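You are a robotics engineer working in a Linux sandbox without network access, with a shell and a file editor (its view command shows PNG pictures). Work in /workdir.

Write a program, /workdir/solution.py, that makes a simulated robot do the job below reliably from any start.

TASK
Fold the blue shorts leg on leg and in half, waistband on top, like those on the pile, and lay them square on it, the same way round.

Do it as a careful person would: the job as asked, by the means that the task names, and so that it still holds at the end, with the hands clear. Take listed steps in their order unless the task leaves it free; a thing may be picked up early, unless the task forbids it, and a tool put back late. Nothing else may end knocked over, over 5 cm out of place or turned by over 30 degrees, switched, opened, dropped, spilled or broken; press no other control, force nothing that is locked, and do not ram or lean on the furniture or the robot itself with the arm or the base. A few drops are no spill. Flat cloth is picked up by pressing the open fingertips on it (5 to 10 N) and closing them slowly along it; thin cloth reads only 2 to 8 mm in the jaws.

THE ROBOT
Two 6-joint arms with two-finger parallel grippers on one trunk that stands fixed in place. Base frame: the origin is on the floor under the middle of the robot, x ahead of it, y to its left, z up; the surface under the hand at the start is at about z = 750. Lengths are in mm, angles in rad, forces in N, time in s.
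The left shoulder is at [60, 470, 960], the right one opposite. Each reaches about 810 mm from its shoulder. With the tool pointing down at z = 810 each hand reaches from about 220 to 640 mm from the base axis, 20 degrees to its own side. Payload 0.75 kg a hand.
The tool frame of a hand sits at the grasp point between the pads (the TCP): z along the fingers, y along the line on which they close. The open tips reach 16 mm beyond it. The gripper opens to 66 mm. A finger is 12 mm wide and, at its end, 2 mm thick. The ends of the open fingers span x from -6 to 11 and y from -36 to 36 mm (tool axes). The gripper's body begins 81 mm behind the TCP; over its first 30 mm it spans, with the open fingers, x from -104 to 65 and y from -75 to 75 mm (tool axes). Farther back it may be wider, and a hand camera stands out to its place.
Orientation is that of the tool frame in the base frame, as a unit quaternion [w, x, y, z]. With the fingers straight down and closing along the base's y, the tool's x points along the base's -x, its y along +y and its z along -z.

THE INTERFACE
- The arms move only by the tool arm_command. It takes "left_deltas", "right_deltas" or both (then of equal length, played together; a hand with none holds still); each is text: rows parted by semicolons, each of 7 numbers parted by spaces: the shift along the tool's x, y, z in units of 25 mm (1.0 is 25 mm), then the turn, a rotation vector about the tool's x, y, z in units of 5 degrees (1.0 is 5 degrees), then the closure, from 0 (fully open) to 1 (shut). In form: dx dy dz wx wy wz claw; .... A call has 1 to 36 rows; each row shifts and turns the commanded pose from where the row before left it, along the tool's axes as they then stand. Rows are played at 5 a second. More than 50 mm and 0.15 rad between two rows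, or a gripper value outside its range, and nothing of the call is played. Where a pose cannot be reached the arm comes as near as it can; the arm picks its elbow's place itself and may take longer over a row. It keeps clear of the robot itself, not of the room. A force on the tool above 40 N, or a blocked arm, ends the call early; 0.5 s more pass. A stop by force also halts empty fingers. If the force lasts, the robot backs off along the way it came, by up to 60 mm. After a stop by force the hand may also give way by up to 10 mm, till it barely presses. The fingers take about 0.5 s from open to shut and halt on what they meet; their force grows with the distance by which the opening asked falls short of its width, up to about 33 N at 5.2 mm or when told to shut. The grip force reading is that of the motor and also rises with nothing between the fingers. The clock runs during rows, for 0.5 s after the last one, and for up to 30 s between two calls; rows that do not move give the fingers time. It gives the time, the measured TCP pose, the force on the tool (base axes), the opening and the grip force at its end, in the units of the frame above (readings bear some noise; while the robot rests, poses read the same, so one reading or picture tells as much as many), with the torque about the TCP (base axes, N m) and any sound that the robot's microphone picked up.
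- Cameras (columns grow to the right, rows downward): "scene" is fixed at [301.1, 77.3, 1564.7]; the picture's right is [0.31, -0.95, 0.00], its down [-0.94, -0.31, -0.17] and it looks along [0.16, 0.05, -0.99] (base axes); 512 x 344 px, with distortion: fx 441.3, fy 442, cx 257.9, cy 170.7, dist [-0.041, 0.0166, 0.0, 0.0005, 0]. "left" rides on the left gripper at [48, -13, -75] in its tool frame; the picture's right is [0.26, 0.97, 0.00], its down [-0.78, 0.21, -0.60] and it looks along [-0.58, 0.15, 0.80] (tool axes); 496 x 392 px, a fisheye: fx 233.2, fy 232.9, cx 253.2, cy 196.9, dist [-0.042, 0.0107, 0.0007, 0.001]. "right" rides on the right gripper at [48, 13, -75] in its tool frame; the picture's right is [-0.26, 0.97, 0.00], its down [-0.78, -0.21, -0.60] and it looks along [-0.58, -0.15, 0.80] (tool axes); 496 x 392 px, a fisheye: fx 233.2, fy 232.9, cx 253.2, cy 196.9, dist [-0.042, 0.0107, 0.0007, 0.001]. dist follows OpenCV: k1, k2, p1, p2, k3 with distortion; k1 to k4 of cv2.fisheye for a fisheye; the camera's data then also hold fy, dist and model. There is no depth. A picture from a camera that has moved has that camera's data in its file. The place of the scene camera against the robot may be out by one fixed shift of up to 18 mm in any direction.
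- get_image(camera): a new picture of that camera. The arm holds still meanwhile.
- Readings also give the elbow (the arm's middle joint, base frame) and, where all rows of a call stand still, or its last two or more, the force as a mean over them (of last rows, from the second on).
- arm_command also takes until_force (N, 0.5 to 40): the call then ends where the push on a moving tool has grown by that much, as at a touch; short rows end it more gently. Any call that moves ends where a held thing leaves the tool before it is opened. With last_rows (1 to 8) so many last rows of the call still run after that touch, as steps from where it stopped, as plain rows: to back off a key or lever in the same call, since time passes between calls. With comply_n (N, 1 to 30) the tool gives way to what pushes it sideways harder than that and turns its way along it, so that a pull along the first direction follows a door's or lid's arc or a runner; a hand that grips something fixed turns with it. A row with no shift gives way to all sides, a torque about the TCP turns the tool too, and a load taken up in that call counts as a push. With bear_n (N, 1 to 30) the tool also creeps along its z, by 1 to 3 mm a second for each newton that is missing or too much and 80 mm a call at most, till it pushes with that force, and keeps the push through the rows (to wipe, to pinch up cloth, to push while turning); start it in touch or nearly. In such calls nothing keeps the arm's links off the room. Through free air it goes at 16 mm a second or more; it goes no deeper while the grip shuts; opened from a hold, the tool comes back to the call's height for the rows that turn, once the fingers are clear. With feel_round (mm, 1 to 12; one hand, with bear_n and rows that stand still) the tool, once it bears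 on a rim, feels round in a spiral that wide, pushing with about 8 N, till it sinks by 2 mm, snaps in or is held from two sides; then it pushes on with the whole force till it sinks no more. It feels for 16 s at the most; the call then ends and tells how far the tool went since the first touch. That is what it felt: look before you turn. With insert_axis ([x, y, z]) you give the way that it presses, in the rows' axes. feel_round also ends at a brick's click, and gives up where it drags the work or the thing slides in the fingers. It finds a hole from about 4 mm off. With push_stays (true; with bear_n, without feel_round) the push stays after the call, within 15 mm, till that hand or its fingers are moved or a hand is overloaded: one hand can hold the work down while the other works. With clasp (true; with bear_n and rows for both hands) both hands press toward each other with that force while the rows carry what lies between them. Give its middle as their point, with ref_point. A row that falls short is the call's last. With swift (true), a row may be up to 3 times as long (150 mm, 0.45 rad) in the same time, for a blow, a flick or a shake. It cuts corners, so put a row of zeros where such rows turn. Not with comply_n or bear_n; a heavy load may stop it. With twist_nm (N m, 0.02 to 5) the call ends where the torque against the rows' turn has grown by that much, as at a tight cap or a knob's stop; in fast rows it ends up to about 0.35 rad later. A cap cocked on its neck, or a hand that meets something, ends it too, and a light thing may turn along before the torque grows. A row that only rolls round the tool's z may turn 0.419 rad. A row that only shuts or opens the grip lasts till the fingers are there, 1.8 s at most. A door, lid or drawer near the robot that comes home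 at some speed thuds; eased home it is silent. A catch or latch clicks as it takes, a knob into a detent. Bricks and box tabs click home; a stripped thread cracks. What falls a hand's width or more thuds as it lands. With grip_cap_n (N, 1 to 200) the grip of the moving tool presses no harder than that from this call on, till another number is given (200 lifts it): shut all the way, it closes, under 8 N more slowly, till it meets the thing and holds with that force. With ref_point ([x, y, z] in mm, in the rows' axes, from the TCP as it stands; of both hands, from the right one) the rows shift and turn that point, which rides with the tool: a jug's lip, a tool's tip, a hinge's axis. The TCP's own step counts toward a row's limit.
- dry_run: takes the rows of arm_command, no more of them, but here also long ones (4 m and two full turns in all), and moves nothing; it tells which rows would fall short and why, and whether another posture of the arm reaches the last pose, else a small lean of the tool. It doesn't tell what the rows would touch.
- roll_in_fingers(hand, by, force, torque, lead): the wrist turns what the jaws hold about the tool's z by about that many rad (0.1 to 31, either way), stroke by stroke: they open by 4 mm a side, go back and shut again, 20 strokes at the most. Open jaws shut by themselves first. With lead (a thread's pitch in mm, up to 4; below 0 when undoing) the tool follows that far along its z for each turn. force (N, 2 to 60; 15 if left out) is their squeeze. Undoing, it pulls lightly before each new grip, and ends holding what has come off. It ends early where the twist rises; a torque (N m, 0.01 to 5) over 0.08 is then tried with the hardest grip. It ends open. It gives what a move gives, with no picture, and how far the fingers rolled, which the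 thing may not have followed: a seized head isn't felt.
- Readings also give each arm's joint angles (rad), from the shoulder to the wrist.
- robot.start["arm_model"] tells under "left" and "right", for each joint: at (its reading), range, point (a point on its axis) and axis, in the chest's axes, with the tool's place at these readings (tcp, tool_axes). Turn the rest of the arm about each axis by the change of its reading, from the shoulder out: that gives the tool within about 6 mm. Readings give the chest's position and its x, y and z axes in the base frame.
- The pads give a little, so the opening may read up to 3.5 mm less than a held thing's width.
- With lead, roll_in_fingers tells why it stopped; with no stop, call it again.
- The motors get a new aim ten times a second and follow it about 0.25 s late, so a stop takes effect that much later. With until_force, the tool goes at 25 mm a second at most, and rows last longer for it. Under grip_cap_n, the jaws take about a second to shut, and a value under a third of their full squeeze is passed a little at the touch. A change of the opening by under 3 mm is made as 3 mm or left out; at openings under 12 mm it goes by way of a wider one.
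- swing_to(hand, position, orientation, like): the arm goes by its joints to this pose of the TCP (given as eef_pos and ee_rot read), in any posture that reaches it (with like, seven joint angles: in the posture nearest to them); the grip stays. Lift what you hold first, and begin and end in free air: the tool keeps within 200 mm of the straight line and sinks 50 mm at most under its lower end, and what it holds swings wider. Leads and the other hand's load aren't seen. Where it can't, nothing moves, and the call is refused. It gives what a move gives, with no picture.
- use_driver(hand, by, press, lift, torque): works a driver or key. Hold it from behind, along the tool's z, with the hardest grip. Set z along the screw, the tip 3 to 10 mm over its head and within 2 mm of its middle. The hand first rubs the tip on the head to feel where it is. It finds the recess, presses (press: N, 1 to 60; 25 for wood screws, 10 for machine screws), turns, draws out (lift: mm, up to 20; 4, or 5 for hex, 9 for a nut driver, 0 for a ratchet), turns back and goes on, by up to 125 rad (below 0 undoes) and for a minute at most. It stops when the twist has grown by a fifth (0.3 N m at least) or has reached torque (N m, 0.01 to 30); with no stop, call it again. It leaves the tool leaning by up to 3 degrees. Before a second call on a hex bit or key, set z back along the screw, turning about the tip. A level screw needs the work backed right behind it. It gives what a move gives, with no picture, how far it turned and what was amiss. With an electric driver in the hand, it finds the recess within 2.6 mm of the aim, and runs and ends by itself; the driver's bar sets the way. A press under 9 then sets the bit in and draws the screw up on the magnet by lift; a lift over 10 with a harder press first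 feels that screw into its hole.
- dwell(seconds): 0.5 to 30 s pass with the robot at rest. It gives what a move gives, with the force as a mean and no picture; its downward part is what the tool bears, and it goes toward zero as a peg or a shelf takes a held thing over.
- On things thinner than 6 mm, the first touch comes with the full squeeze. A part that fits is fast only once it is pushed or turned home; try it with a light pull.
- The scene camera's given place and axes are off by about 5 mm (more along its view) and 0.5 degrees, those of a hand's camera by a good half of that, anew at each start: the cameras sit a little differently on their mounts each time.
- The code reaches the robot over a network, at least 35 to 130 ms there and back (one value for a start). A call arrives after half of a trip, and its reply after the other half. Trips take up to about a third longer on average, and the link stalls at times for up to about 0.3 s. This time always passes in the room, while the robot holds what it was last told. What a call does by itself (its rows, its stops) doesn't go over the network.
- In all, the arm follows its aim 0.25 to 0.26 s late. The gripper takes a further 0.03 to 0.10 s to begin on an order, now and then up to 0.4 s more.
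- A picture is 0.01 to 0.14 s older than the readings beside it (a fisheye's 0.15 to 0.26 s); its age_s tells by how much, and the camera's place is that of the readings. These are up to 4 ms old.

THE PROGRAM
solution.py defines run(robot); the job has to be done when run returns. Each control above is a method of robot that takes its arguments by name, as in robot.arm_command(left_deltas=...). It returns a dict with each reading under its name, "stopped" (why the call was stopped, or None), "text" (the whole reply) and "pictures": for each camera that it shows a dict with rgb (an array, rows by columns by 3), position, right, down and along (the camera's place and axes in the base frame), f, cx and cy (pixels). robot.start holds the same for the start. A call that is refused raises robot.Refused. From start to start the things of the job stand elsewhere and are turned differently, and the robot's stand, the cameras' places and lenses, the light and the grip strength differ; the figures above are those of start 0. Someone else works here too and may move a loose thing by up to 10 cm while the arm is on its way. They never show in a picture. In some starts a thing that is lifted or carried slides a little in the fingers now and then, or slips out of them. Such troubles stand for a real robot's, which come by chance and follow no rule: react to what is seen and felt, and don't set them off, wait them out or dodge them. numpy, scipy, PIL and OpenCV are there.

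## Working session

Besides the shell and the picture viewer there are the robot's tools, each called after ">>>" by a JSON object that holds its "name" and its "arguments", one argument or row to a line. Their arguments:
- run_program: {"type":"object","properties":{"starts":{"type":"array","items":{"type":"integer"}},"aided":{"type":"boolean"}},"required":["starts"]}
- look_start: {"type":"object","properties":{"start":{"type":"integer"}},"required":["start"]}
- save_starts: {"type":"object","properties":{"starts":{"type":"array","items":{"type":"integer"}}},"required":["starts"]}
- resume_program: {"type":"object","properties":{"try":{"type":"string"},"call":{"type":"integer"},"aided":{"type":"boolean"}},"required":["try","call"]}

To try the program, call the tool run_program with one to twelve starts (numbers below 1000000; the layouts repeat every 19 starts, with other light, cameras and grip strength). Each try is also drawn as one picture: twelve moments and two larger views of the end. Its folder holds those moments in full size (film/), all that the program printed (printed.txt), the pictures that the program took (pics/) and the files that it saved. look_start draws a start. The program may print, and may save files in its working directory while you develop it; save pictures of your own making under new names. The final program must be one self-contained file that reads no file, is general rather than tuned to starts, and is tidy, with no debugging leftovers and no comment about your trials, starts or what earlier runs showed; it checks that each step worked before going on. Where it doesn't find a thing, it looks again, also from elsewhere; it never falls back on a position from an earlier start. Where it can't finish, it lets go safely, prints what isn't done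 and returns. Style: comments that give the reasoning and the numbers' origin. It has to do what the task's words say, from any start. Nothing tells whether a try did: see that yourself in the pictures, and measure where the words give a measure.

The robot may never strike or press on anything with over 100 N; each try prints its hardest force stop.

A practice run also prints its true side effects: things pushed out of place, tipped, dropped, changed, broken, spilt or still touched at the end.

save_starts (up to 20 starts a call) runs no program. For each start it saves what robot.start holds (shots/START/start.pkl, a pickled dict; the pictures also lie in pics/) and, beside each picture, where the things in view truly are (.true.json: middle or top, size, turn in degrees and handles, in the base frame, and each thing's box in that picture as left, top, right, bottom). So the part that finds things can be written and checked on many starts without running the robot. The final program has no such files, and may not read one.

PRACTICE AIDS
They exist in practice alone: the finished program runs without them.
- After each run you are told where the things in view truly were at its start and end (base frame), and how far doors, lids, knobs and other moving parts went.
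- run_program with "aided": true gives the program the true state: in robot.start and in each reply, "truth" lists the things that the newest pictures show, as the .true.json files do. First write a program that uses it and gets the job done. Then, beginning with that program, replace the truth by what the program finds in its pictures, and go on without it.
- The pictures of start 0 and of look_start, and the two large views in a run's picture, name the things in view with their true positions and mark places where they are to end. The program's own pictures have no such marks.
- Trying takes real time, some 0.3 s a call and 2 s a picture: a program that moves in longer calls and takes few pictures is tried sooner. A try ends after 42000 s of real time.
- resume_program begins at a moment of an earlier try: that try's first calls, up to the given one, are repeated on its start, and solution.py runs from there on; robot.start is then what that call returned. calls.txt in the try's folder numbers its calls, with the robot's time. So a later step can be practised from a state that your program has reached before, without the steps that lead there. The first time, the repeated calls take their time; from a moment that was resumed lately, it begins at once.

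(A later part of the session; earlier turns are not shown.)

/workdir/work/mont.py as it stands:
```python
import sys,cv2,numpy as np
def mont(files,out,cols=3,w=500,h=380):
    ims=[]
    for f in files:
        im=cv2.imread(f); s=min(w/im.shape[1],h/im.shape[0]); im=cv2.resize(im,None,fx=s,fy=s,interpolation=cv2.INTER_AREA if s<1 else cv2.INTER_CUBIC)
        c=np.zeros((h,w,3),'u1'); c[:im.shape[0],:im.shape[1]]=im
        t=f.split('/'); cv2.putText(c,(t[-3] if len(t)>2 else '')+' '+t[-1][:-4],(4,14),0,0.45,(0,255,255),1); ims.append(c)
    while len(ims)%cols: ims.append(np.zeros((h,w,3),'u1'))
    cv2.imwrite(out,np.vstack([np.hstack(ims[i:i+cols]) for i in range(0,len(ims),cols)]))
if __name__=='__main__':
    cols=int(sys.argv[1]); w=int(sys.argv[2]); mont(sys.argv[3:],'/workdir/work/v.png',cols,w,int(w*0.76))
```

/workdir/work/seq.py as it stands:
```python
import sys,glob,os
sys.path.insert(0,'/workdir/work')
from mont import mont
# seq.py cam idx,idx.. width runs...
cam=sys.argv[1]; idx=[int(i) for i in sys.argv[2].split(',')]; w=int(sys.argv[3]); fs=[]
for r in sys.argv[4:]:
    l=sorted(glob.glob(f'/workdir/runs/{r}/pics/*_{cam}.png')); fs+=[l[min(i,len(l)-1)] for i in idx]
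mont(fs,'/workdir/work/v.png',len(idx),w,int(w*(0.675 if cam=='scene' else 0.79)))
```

View /workdir/work/v.png

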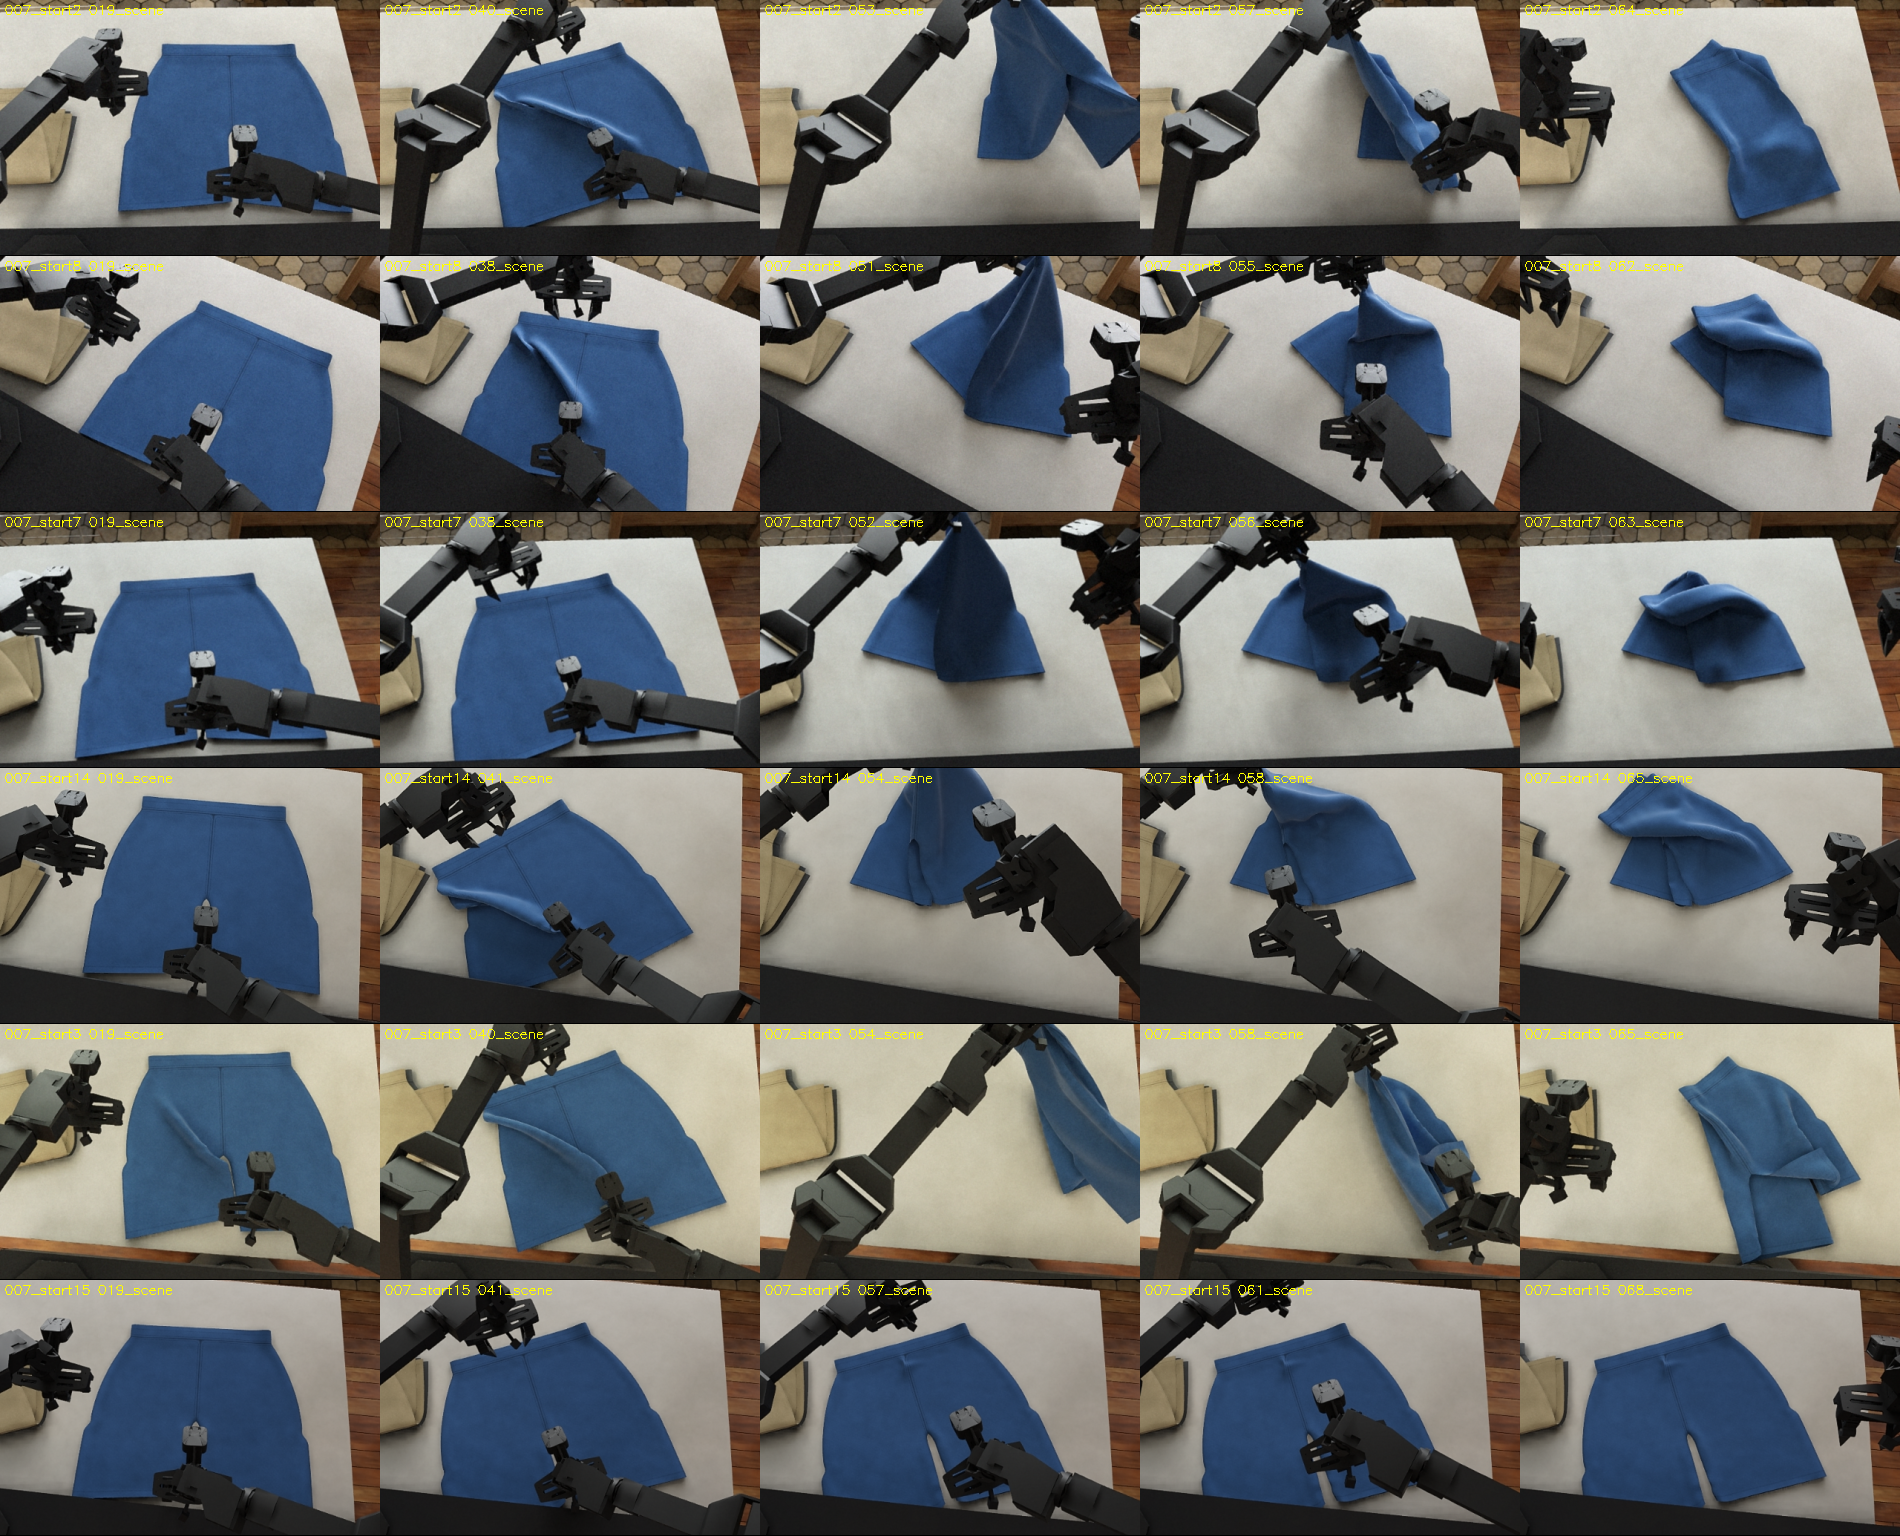

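```bash
cd /workdir; for s in 2 8 7 14 3 15; do echo == $s; grep -E "^(overH|shut|touch|H |lift|top|seat|W |overW|inner)" runs/007_start$s/printed.txt | sed -n '3,18p' | grep -E "^(overH|shut|touch|lift)" | cut -c1-175| sed 's/real=[0-9]* //; s/  */ /g'; done; python work/seq.py right 3,4,5,6 400 007_start{2,8,7,14,15}
```

```text
== 2
overH t=22.7 right tip=[267.5 62.4 762.4] off=[-2.1 5.2 7.1] z=[ -0.2 -1. -57.3] F=[-4. -7.5 -0.1] T=[-0.04, -0.01, 0.03] gap=65.9 sq=0.0
touch t=24.6 right tip=[269.7 67. 757.2] off=[0.2 9.7 7.2] z=[ 0. 0.1 -57.3] F=[-4. -9.9 8.3] T=[-0.14, 0.02, 0.09] gap=65.9 sq=0.1
shut t=29.7 right tip=[272.3 70.8 757.5] off=[ 2.8 13.5 7.2] z=[ 0.4 0.9 -57.3] F=[-3. -6.1 8.2] T=[-0.07, -0.04, 0.0] gap=2.1 sq=29.5
touch t=35.3 left tip=[630.3 216.9 755.5] off=[ 2.3 -4.8 4.8] z=[ 12.2 -6.6 -55.6] F=[-3.2 1.8 6.6] T=[0.07, 0.16, -0.09] gap=0.0 sq=25.8
touch t=45.8 left tip=[612.3 193.6 756.2] off=[14.1 4.7 7.2] z=[ 12. 3.2 -55.9] F=[-8.1 4.6 9.6] T=[0.0, 0.16, -0.1] gap=65.5 sq=0.0
shut t=54.1 left tip=[614.5 191.9 756. ] off=[16.4 3. 7.2] z=[ 12.6 3.3 -55.8] F=[ 0.9 -1. 8.9] T=[0.01, 0.13, -0.02] gap=8.0 sq=13.0
lift t=55.2 left tip=[618.9 196.1 795. ] off=[ 4.4 4.3 -21.1] z=[ 12.6 -5.3 -55.6] F=[15.4 -7.9 -3.5] T=[0.0, -0.02, 0.1] gap=7.8 sq=12.2
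lift t=55.2 right tip=[244.7 70.8 797.3] off=[ 1.6 4.5 -18.7] z=[ 0.4 0. -57.3] F=[ 6.3 17.4 -3.3] T=[-0.11, -0.03, 0.11] gap=2.1 sq=29.3
touch t=79.2 left tip=[413.9 163.2 755.5] off=[ 9.7 -1.1 7.2] z=[ 0.8 -0.4 -57.3] F=[-6.9 5.1 8.2] T=[0.16, -0.17, 0.01] gap=65.7 sq=0.2
== 8
overH t=22.5 right tip=[236.4 18.9 764.5] off=[-1.4 11.6 12.9] z=[ -0.2 -0. -57.3] F=[-1.2 -0.2 2.5] T=[0.06, -0.02, -0.02] gap=66.0 sq=0.0
touch t=24.4 right tip=[237. 19. 751.4] off=[-0.9 11.7 7.2] z=[ -0.1 -0.1 -57.3] F=[-2. -5.1 9.2] T=[-0.12, 0.12, 0.0] gap=66.0 sq=0.1
shut t=27.1 right tip=[239.6 20.6 751.3] off=[ 1.7 13.4 7.2] z=[ 0.1 0.2 -57.3] F=[1.2 3.6 8.6] T=[-0.15, 0.14, -0.03] gap=7.6 sq=0.6
touch t=33.0 left tip=[594.4 178.4 757.4] off=[ 1.2 -5.3 4.8] z=[ 8.2 -5.6 -56.4] F=[-11.9 7.8 7.4] T=[0.05, 0.17, -0.07] gap=0.0 sq=22.1
touch t=43.6 left tip=[578.7 154.7 758.2] off=[13.1 1.5 7.2] z=[ 9.9 2.6 -56.4] F=[-7.4 4.9 7.7] T=[0.13, 0.25, 0.06] gap=66.0 sq=0.1
shut t=46.4 left tip=[580.5 153.6 758.2] off=[14.9 0.3 7.2] z=[ 10.3 2.4 -56.3] F=[-10.9 6.4 9.3] T=[0.02, 0.01, 0.04] gap=5.1 sq=19.5
lift t=47.7 left tip=[586.9 153.6 800.6] off=[ 6.4 0. -17.6] z=[ 9.9 -4.7 -56.2] F=[ 17. -11.5 -3.2] T=[0.16, 0.08, 0.09] gap=4.8 sq=19.0
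lift t=47.7 right tip=[215.5 23.1 807.7] off=[ 2.3 6.3 -10.5] z=[ 0.4 0.3 -57.3] F=[ 4.7 13.6 -3.5] T=[0.07, 0.08, 0.06] gap=0.0 sq=7.4
touch t=74.5 left tip=[441.7 70.2 758.4] off=[13.8 0.5 7.2] z=[ 0.2 -0.2 -57.3] F=[-6.1 6.4 9. ] T=[0.07, 0.08, 0.04] gap=65.6 sq=0.2
== 7
overH t=22.6 right tip=[258.9 46. 766. ] off=[ 4.3 10.1 16.9] z=[ 0.2 0.2 -57.3] F=[0.6 1.6 2.2] T=[0.05, -0.06, -0.1] gap=66.0 sq=0.1
touch t=24.6 right tip=[259. 46. 754.8] off=[ 4.3 10. 7.2] z=[ 0.2 0.2 -57.3] F=[-0.9 -4.8 10.8] T=[-0.36, 0.11, -0.03] gap=66.0 sq=0.0
shut t=31.8 right tip=[259.7 45.7 754.6] off=[5.1 9.7 7.2] z=[ 0.1 0.1 -57.3] F=[-0.2 -0.4 9.7] T=[-0.16, 0.03, -0.01] gap=7.4 sq=3.6
touch t=37.7 left tip=[606.9 217.3 753.8] off=[ 1.1 -8.3 4.8] z=[ 6.8 -4.4 -56.7] F=[-7.9 4.6 8. ] T=[0.05, 0.23, -0.04] gap=0.0 sq=23.5
touch t=48.8 left tip=[624.5 123.8 758.7] off=[10.5 -0.3 7.2] z=[ 30.3 6. -48.2] F=[-4.1 3.7 6.5] T=[0.15, 0.13, 0.03] gap=66.0 sq=0.1
shut t=57.4 left tip=[627.8 120.5 758.8] off=[13.5 -3.7 7.2] z=[ 31.1 5.5 -47.8] F=[-5.2 4.6 9.7] T=[-0.04, -0.03, 0.06] gap=8.7 sq=10.3
lift t=58.9 left tip=[628.9 121.7 791.4] off=[ 1.1 0.8 -27.2] z=[ 21.7 -12.2 -51.6] F=[12.2 -8.8 -5.3] T=[-0.06, -0.13, 0.06] gap=8.4 sq=9.5
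lift t=58.9 right tip=[243.7 42.6 807.1] off=[ 0.7 -3.7 -11.5] z=[ -0.2 -1. -57.3] F=[ 3. 6.3 -4.3] T=[0.09, -0.03, 0.09] gap=0.0 sq=13.4
touch t=82.7 left tip=[446.4 162.6 753. ] off=[10.6 0.9 7.2] z=[ 0.3 -0.2 -57.3] F=[-8.4 6.5 5.2] T=[0.02, 0.06, -0.02] gap=65.7 sq=0.1
== 14
overH t=22.6 right tip=[ 274. -112.1 765.4] off=[2.9 9.4 9.1] z=[ -0.3 -0.1 -57.3] F=[0.8 1.8 1.2] T=[0.04, -0.05, -0.06] gap=65.5 sq=0.0
touch t=24.5 right tip=[ 274.2 -111.5 759.8] off=[ 3.1 10. 7.2] z=[ -0.3 0.1 -57.3] F=[-2. -0.3 12.1] T=[0.06, -0.07, -0.07] gap=65.5 sq=0.2
shut t=31.7 right tip=[ 274.9 -110.5 760.5] off=[ 3.8 10.9 7.2] z=[ -0.2 0.3 -57.3] F=[-1.4 -2.3 8.6] T=[0.0, 0.03, -0.08] gap=5.2 sq=3.4
touch t=37.4 left tip=[602.2 60.9 760.5] off=[ -1.5 -13.9 4.8] z=[ 21.2 -17.2 -50.4] F=[-5.6 4.1 7. ] T=[0.11, 0.18, 0.04] gap=0.0 sq=16.8
touch t=49.8 left tip=[526.9 132.8 757.8] off=[ 6.6 -8.5 7.2] z=[ 0.2 0.1 -57.3] F=[-11.5 9.2 9.3] T=[-0.03, -0.01, -0.07] gap=65.8 sq=0.1
shut t=53.4 left tip=[528.3 131.9 757.9] off=[ 8. -9.4 7.2] z=[ 0.4 -0.2 -57.3] F=[-10. 7.2 8.8] T=[-0.12, -0.06, 0.02] gap=5.2 sq=17.1
lift t=55.1 left tip=[524.9 133. 795.8] off=[0. 0. 0.] z=[ 0.2 -0.2 -57.3] F=[-10.5 7.2 -0.7] T=[-0.05, -0.09, 0.03] gap=5.2 sq=17.2
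lift t=55.1 right tip=[ 248.9 -131.5 810.3] off=[0. 0. 0.] z=[ 0.6 0.5 -57.3] F=[ 2.4 2.7 -0.4] T=[-0.12, -0.05, 0.01] gap=0.0 sq=19.4
touch t=79.7 left tip=[461.3 142.4 757.1] off=[ 6.5 -3.4 7.2] z=[ 0.2 -0.2 -57.3] F=[-8.9 6.2 9.4] T=[0.16, 0.18, 0.09] gap=66.1 sq=0.0
== 3
overH t=25.2 right tip=[318.4 93.6 764. ] off=[11.2 4.8 16.8] z=[ 23.1 1.1 -52.4] F=[1.6 5. 0.8] T=[-0.01, -0.05, -0.05] gap=66.0 sq=0.1
touch t=29.0 right tip=[318.5 95.5 755.8] off=[11.3 6.8 7.2] z=[ 23.4 1.5 -52.3] F=[ -4.8 -16.3 8.7] T=[0.13, 0.11, 0.05] gap=66.0 sq=0.1
shut t=35.5 right tip=[319.8 98.8 755.8] off=[12.6 10.1 7.2] z=[ 23.8 2. -52.1] F=[1. 2.4 9.5] T=[-0.13, 0.02, 0.03] gap=3.1 sq=29.7
touch t=41.4 left tip=[659.8 295.8 759.6] off=[ 4.8 -10.1 4.8] z=[ 11.7 -4.8 -55.9] F=[-13.8 4.7 6.6] T=[-0.05, 0.17, -0.04] gap=0.0 sq=23.0
touch t=52.3 left tip=[625.1 262.3 759. ] off=[10.2 -0.3 7.2] z=[ 7.7 3.1 -56.7] F=[-13.2 5.5 9.3] T=[-0.06, 0.26, -0.06] gap=66.0 sq=0.0
shut t=60.9 left tip=[628.6 262.2 759.1] off=[13.8 -0.6 7.2] z=[ 8.4 3.2 -56.6] F=[-0.3 -1.5 8.6] T=[-0.07, 0.07, 0.09] gap=7.0 sq=3.9
lift t=62.9 left tip=[630.9 261. 799.6] off=[ 2.2 -1.3 -19.4] z=[ 9.4 -3. -56.4] F=[17.8 -9.1 -3.2] T=[0.13, 0.08, 0.07] gap=4.4 sq=30.6
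lift t=62.9 right tip=[283.3 80.3 793. ] off=[ 3.3 -3. -25.9] z=[ 3.1 5.5 -56.9] F=[-0.1 1.8 -5.9] T=[0.07, -0.15, -0.12] gap=3.1 sq=29.8
touch t=86.9 left tip=[423.4 200.6 782. ] off=[ 9.2 -2.2 3.6] z=[ 10.1 -44.2 -35. ] F=[-5.8 4.8 13.1] T=[0.44, 0.28, 0.09] gap=65.3 sq=0.1
== 15
overH t=24.2 right tip=[235.3 -8.6 765.3] off=[ 5.4 7.4 10.7] z=[ 0.1 0.3 -57.3] F=[0.2 2.7 1.9] T=[0.06, -0.09, -0.1] gap=66.1 sq=0.2
touch t=28.0 right tip=[234.9 -7.8 758.5] off=[5.2 8.2 7.2] z=[ -0.1 0.4 -57.3] F=[0.5 1.1 8.4] T=[-0.03, -0.1, 0.01] gap=66.1 sq=0.1
shut t=36.9 right tip=[235.1 -7.1 759.1] off=[5.4 8.9 7.2] z=[ -0.2 0.3 -57.3] F=[-2. -4.5 9.3] T=[0.07, -0.04, 0.04] gap=3.9 sq=4.0
touch t=43.1 left tip=[585.9 152.6 755. ] off=[ 0.8 -14.1 4.8] z=[ 7.9 -6. -56.4] F=[-8.4 4.6 9.4] T=[0.02, 0.13, 0.02] gap=0.0 sq=21.1
touch t=58.1 left tip=[548. 154.9 768.7] off=[ 0.7 -4.1 7.2] z=[ 6. 2. -57.] F=[ 0.9 -0.5 2.7] T=[0.04, 0.13, -0.04] gap=66.1 sq=0.1
shut t=66.5 left tip=[549. 154.7 754.7] off=[ 1.6 -4.3 7.2] z=[ 6.3 1.8 -56.9] F=[-8.3 5.3 8.8] T=[-0.06, 0.0, -0.07] gap=7.0 sq=9.6
lift t=67.9 left tip=[545.2 154.7 793.4] off=[ -3.9 0. -21.2] z=[ 1.6 -0.7 -57.3] F=[ 0.2 0.1 -4.6] T=[0.01, -0.06, -0.05] gap=6.7 sq=8.0
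lift t=67.9 right tip=[203.1 -22. 804. ] off=[ 2.7 2.8 -10.8] z=[ 0.3 -0.2 -57.3] F=[ 2.9 9.2 -3.2] T=[0.16, 0.01, 0.06] gap=0.0 sq=22.6
touch t=91.8 left tip=[370.6 75.3 784.2] off=[10.6 0.4 3.6] z=[ 16. -42.9 -34.5] F=[-2.5 3.1 6.7] T=[0.09, 0.12, -0.01] gap=65.5 sq=0.0
```

View /workdir/work/v.png

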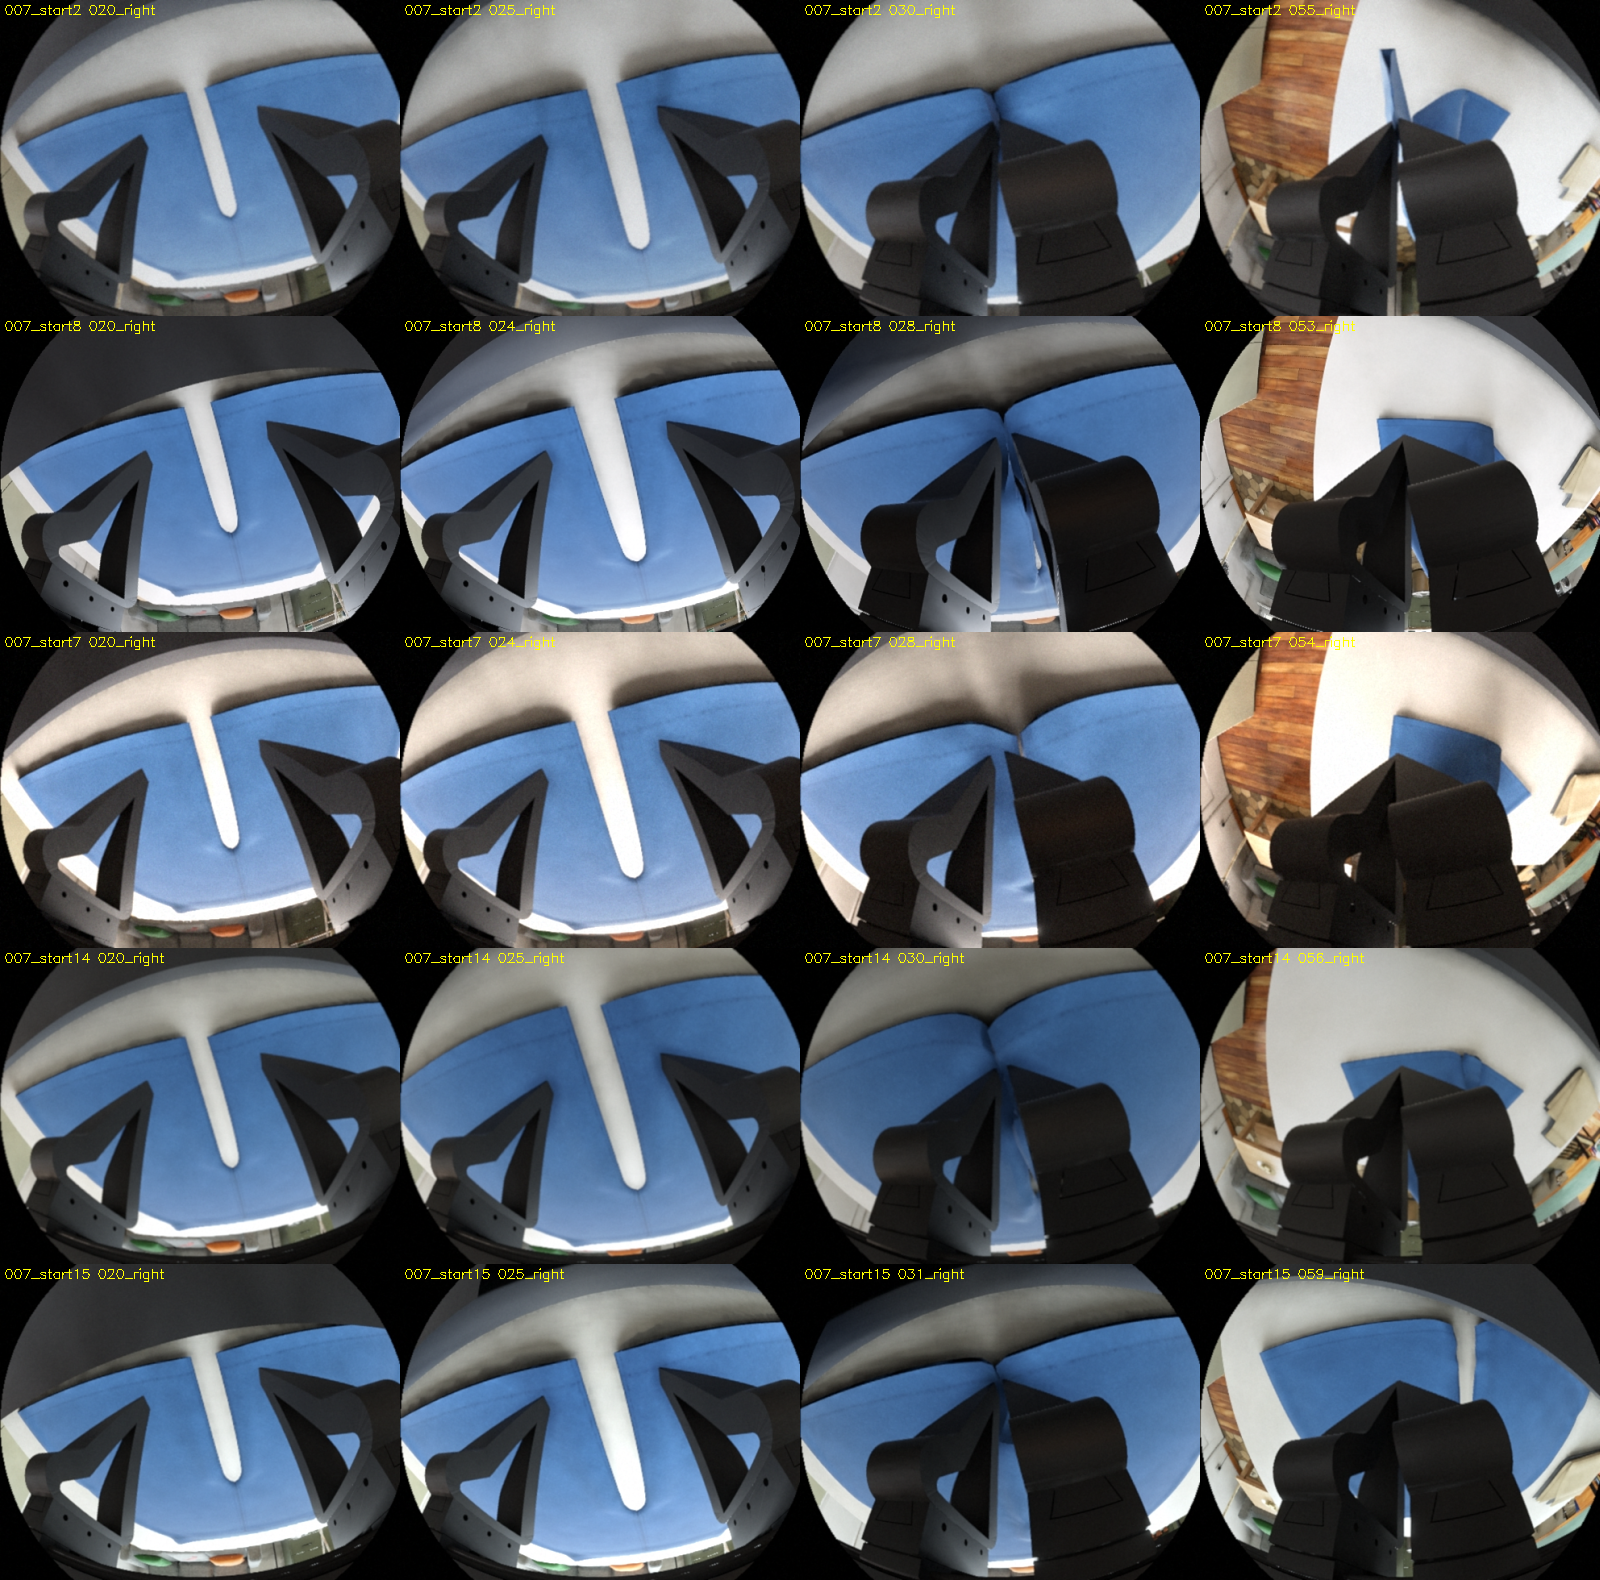

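```bash
cd /workdir; sed -n '22,52p' runs/007_start8/calls.txt | cut -c1-220; for s in 2 8 7 14 3 15; do grep -E "^(dragged|top |mid|down )" runs/007_start$s/printed.txt | awk -v s=$s '{print s,$1,$4,$(NF-1),$NF}' | tr '\n' ';'; echo; done; ls runs/007_start8
```

```text
22 24.4 s arm_command
23 27.1 s arm_command
24 27.2 s get_image
25 27.3 s get_image
26 29.3 s arm_command
27 31.2 s arm_command
28 33.0 s arm_command
29 34.9 s arm_command
30 35.9 s arm_command
31 37.5 s arm_command
32 37.6 s get_image
33 37.7 s get_image
34 39.2 s arm_command
35 40.0 s arm_command
36 40.8 s arm_command
37 41.7 s arm_command
38 41.8 s get_image
39 43.6 s arm_command
40 46.4 s arm_command
41 46.5 s get_image
42 46.6 s get_image
43 47.7 s arm_command
44 50.5 s arm_command
45 50.6 s get_image
46 50.7 s get_image
47 50.8 s get_image
48 53.1 s arm_command
49 53.2 s get_image
50 55.4 s arm_command
51 55.5 s get_image
52 57.0 s arm_command
2 dragged left gap=0.0 sq=25.4;2 dragged right gap=2.1 sq=28.6;2 top left gap=7.8 sq=12.9;2 top right gap=2.1 sq=28.9;2 mid left gap=7.8 sq=13.0;2 mid right gap=2.1 sq=28.8;2 down left gap=7.1 sq=10.7;2 down right gap=2.1 sq=28.5;
8 dragged left gap=0.0 sq=22.5;8 dragged right gap=0.0 sq=8.2;8 top left gap=4.7 sq=19.4;8 top right gap=0.0 sq=7.9;8 mid left gap=4.7 sq=18.7;8 mid right gap=0.0 sq=8.5;8 down left gap=4.8 sq=19.2;8 down right gap=0.0 sq=8.0;
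7 dragged left gap=0.0 sq=23.1;7 dragged right gap=0.0 sq=13.8;7 top left gap=8.4 sq=9.4;7 top right gap=0.0 sq=13.5;7 mid left gap=7.8 sq=7.7;7 mid right gap=0.0 sq=13.9;7 down left gap=7.8 sq=7.3;7 down right gap=0.0 sq=13.5;
14 dragged left gap=0.0 sq=17.0;14 dragged right gap=0.0 sq=19.0;14 top left gap=5.2 sq=17.1;14 top right gap=0.0 sq=19.2;14 mid left gap=5.2 sq=16.7;14 mid right gap=0.0 sq=19.0;14 down left gap=5.2 sq=17.2;14 down right gap=0.0 sq=18.8;
3 dragged left gap=0.0 sq=23.0;3 dragged right gap=3.1 sq=30.2;3 top left gap=4.4 sq=30.2;3 top right gap=3.1 sq=29.8;3 mid left gap=4.4 sq=29.9;3 mid right gap=3.1 sq=29.6;3 down left gap=4.4 sq=29.8;3 down right gap=3.1 sq=29.7;
15 dragged left gap=0.0 sq=21.1;15 dragged right gap=0.0 sq=23.0;15 top left gap=0.0 sq=22.7;15 top right gap=0.0 sq=23.0;15 mid left gap=0.0 sq=22.8;15 mid right gap=0.0 sq=23.2;15 down left gap=0.0 sq=22.4;15 down right gap=0.0 sq=22.7;
calls.txt
film
film.png
pics
piece.pkl
printed.txt
solution.py
```

```bash
cd /workdir; python - <<'E'
import cv2,numpy as np
fs=['007_start2/pics/030_right','007_start8/pics/028_right','007_start7/pics/028_right','007_start14/pics/030_right','007_start15/pics/031_right','007_start3/pics/030_right']
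ims=[]
for f in fs:
    im=cv2.imread(f'runs/{f}.png')
    im=(255*(im[80:330,170:350]/255.)**0.6).astype('u1'); ims.append(cv2.resize(im,None,fx=3,fy=3,interpolation=cv2.INTER_CUBIC))
cv2.imwrite('work/v.png',np.vstack([np.hstack(ims[:3]),np.hstack(ims[3:])]))
E
```

```text
(no output)
```

View /workdir/work/v.png

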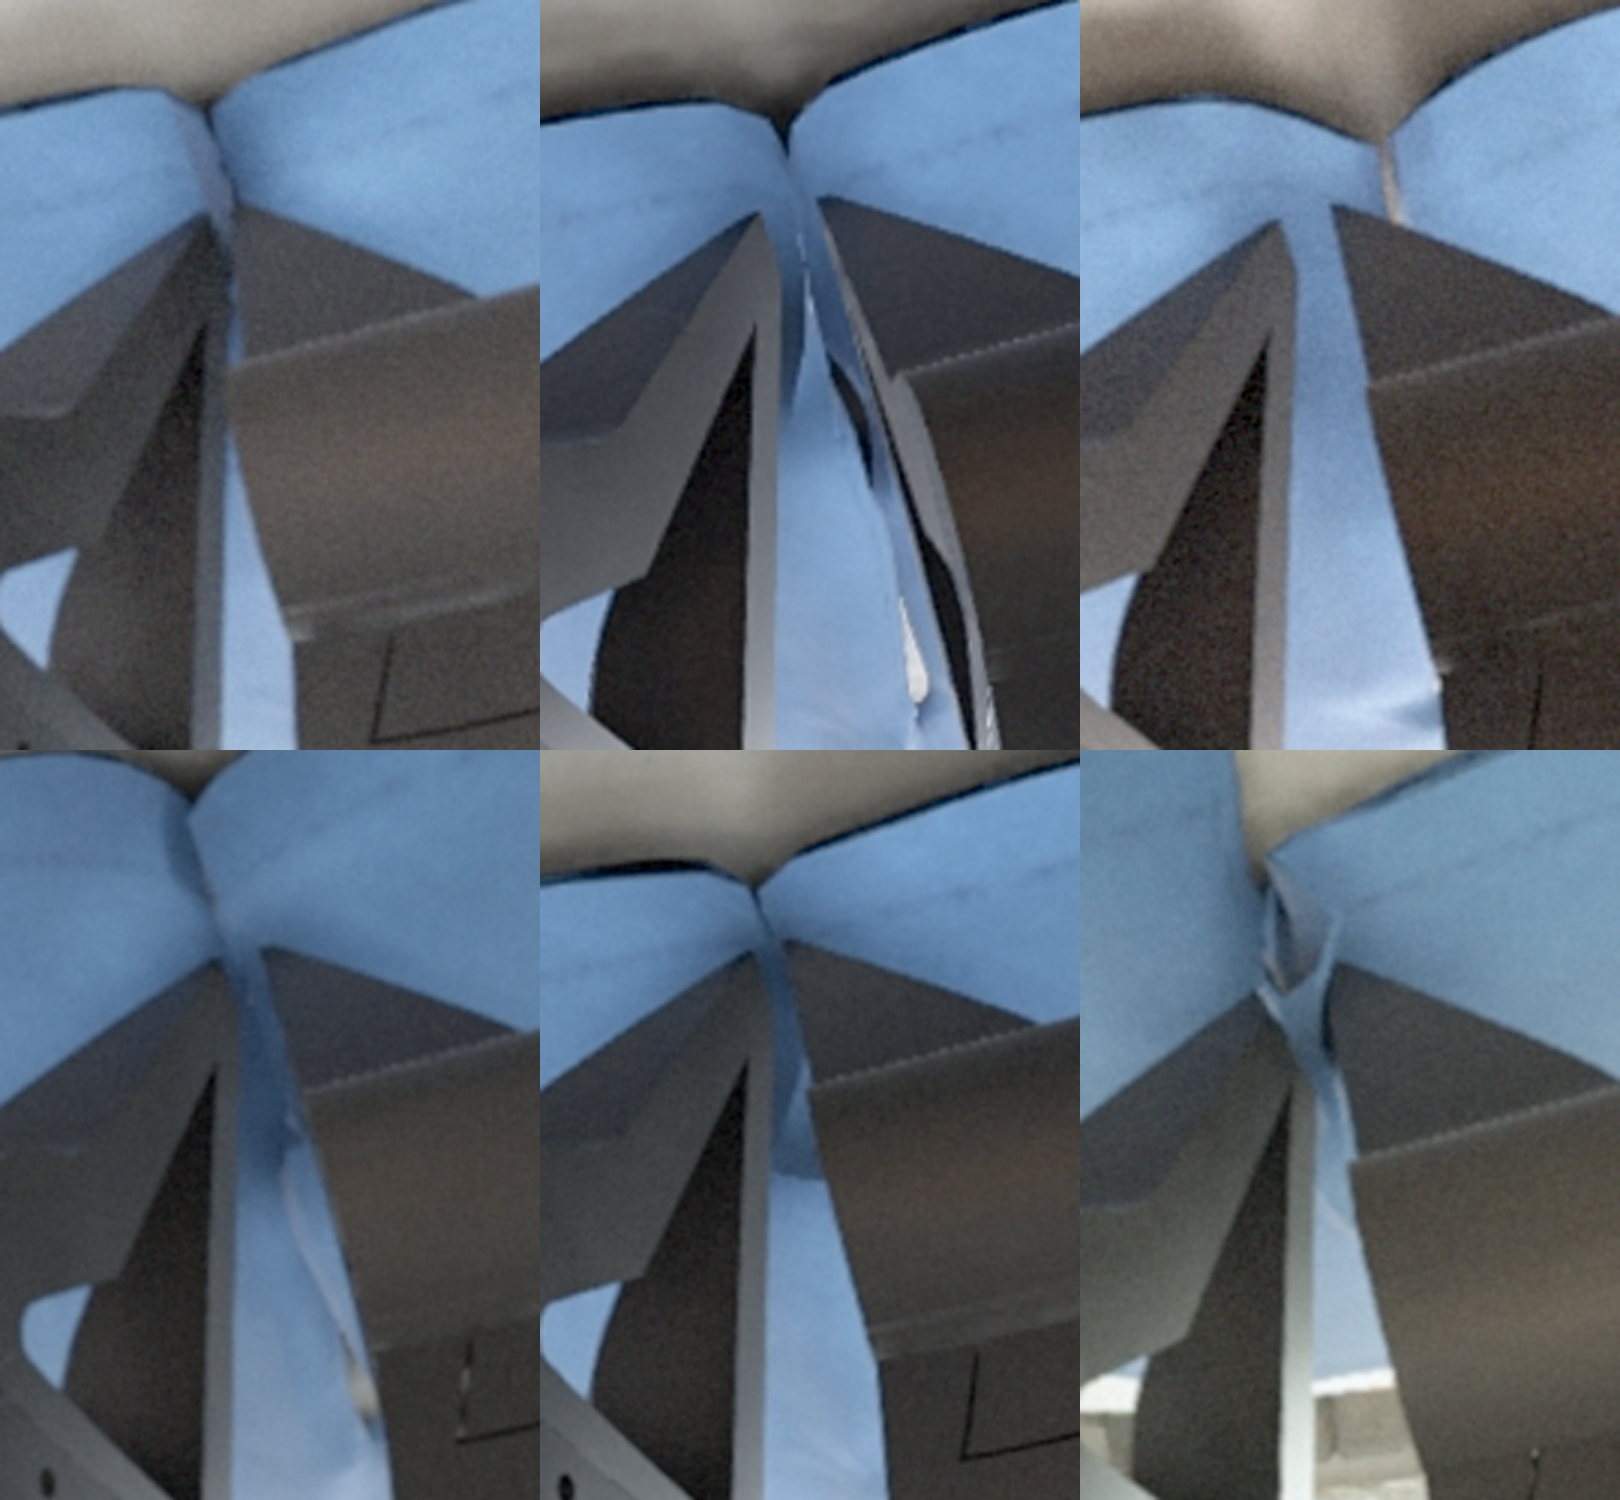

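```bash
cd /workdir; ls runs/007_start15/pics | grep png | tail -26 | tr '\n' ' '; P=runs/007_start15/pics; Q=runs/007_start3/pics;  python work/mont.py 4 470 $(ls $P/*right.png | tail -7 | head -4) $(ls $P/*left.png | tail -7 | head -4) $(ls $Q/*right.png | tail -7 | head -4)
```

```text
068_scene.png 069_left.png 070_right.png 072_left.png 073_right.png 078_scene.png 079_left.png 080_right.png 083_left.png 088_right.png 091_scene.png 092_left.png 093_right.png 095_scene.png 096_left.png 097_right.png 099_scene.png 100_left.png 101_right.png 103_scene.png 105_scene.png 106_left.png 107_right.png 113_scene.png 114_left.png 115_right.png 
```

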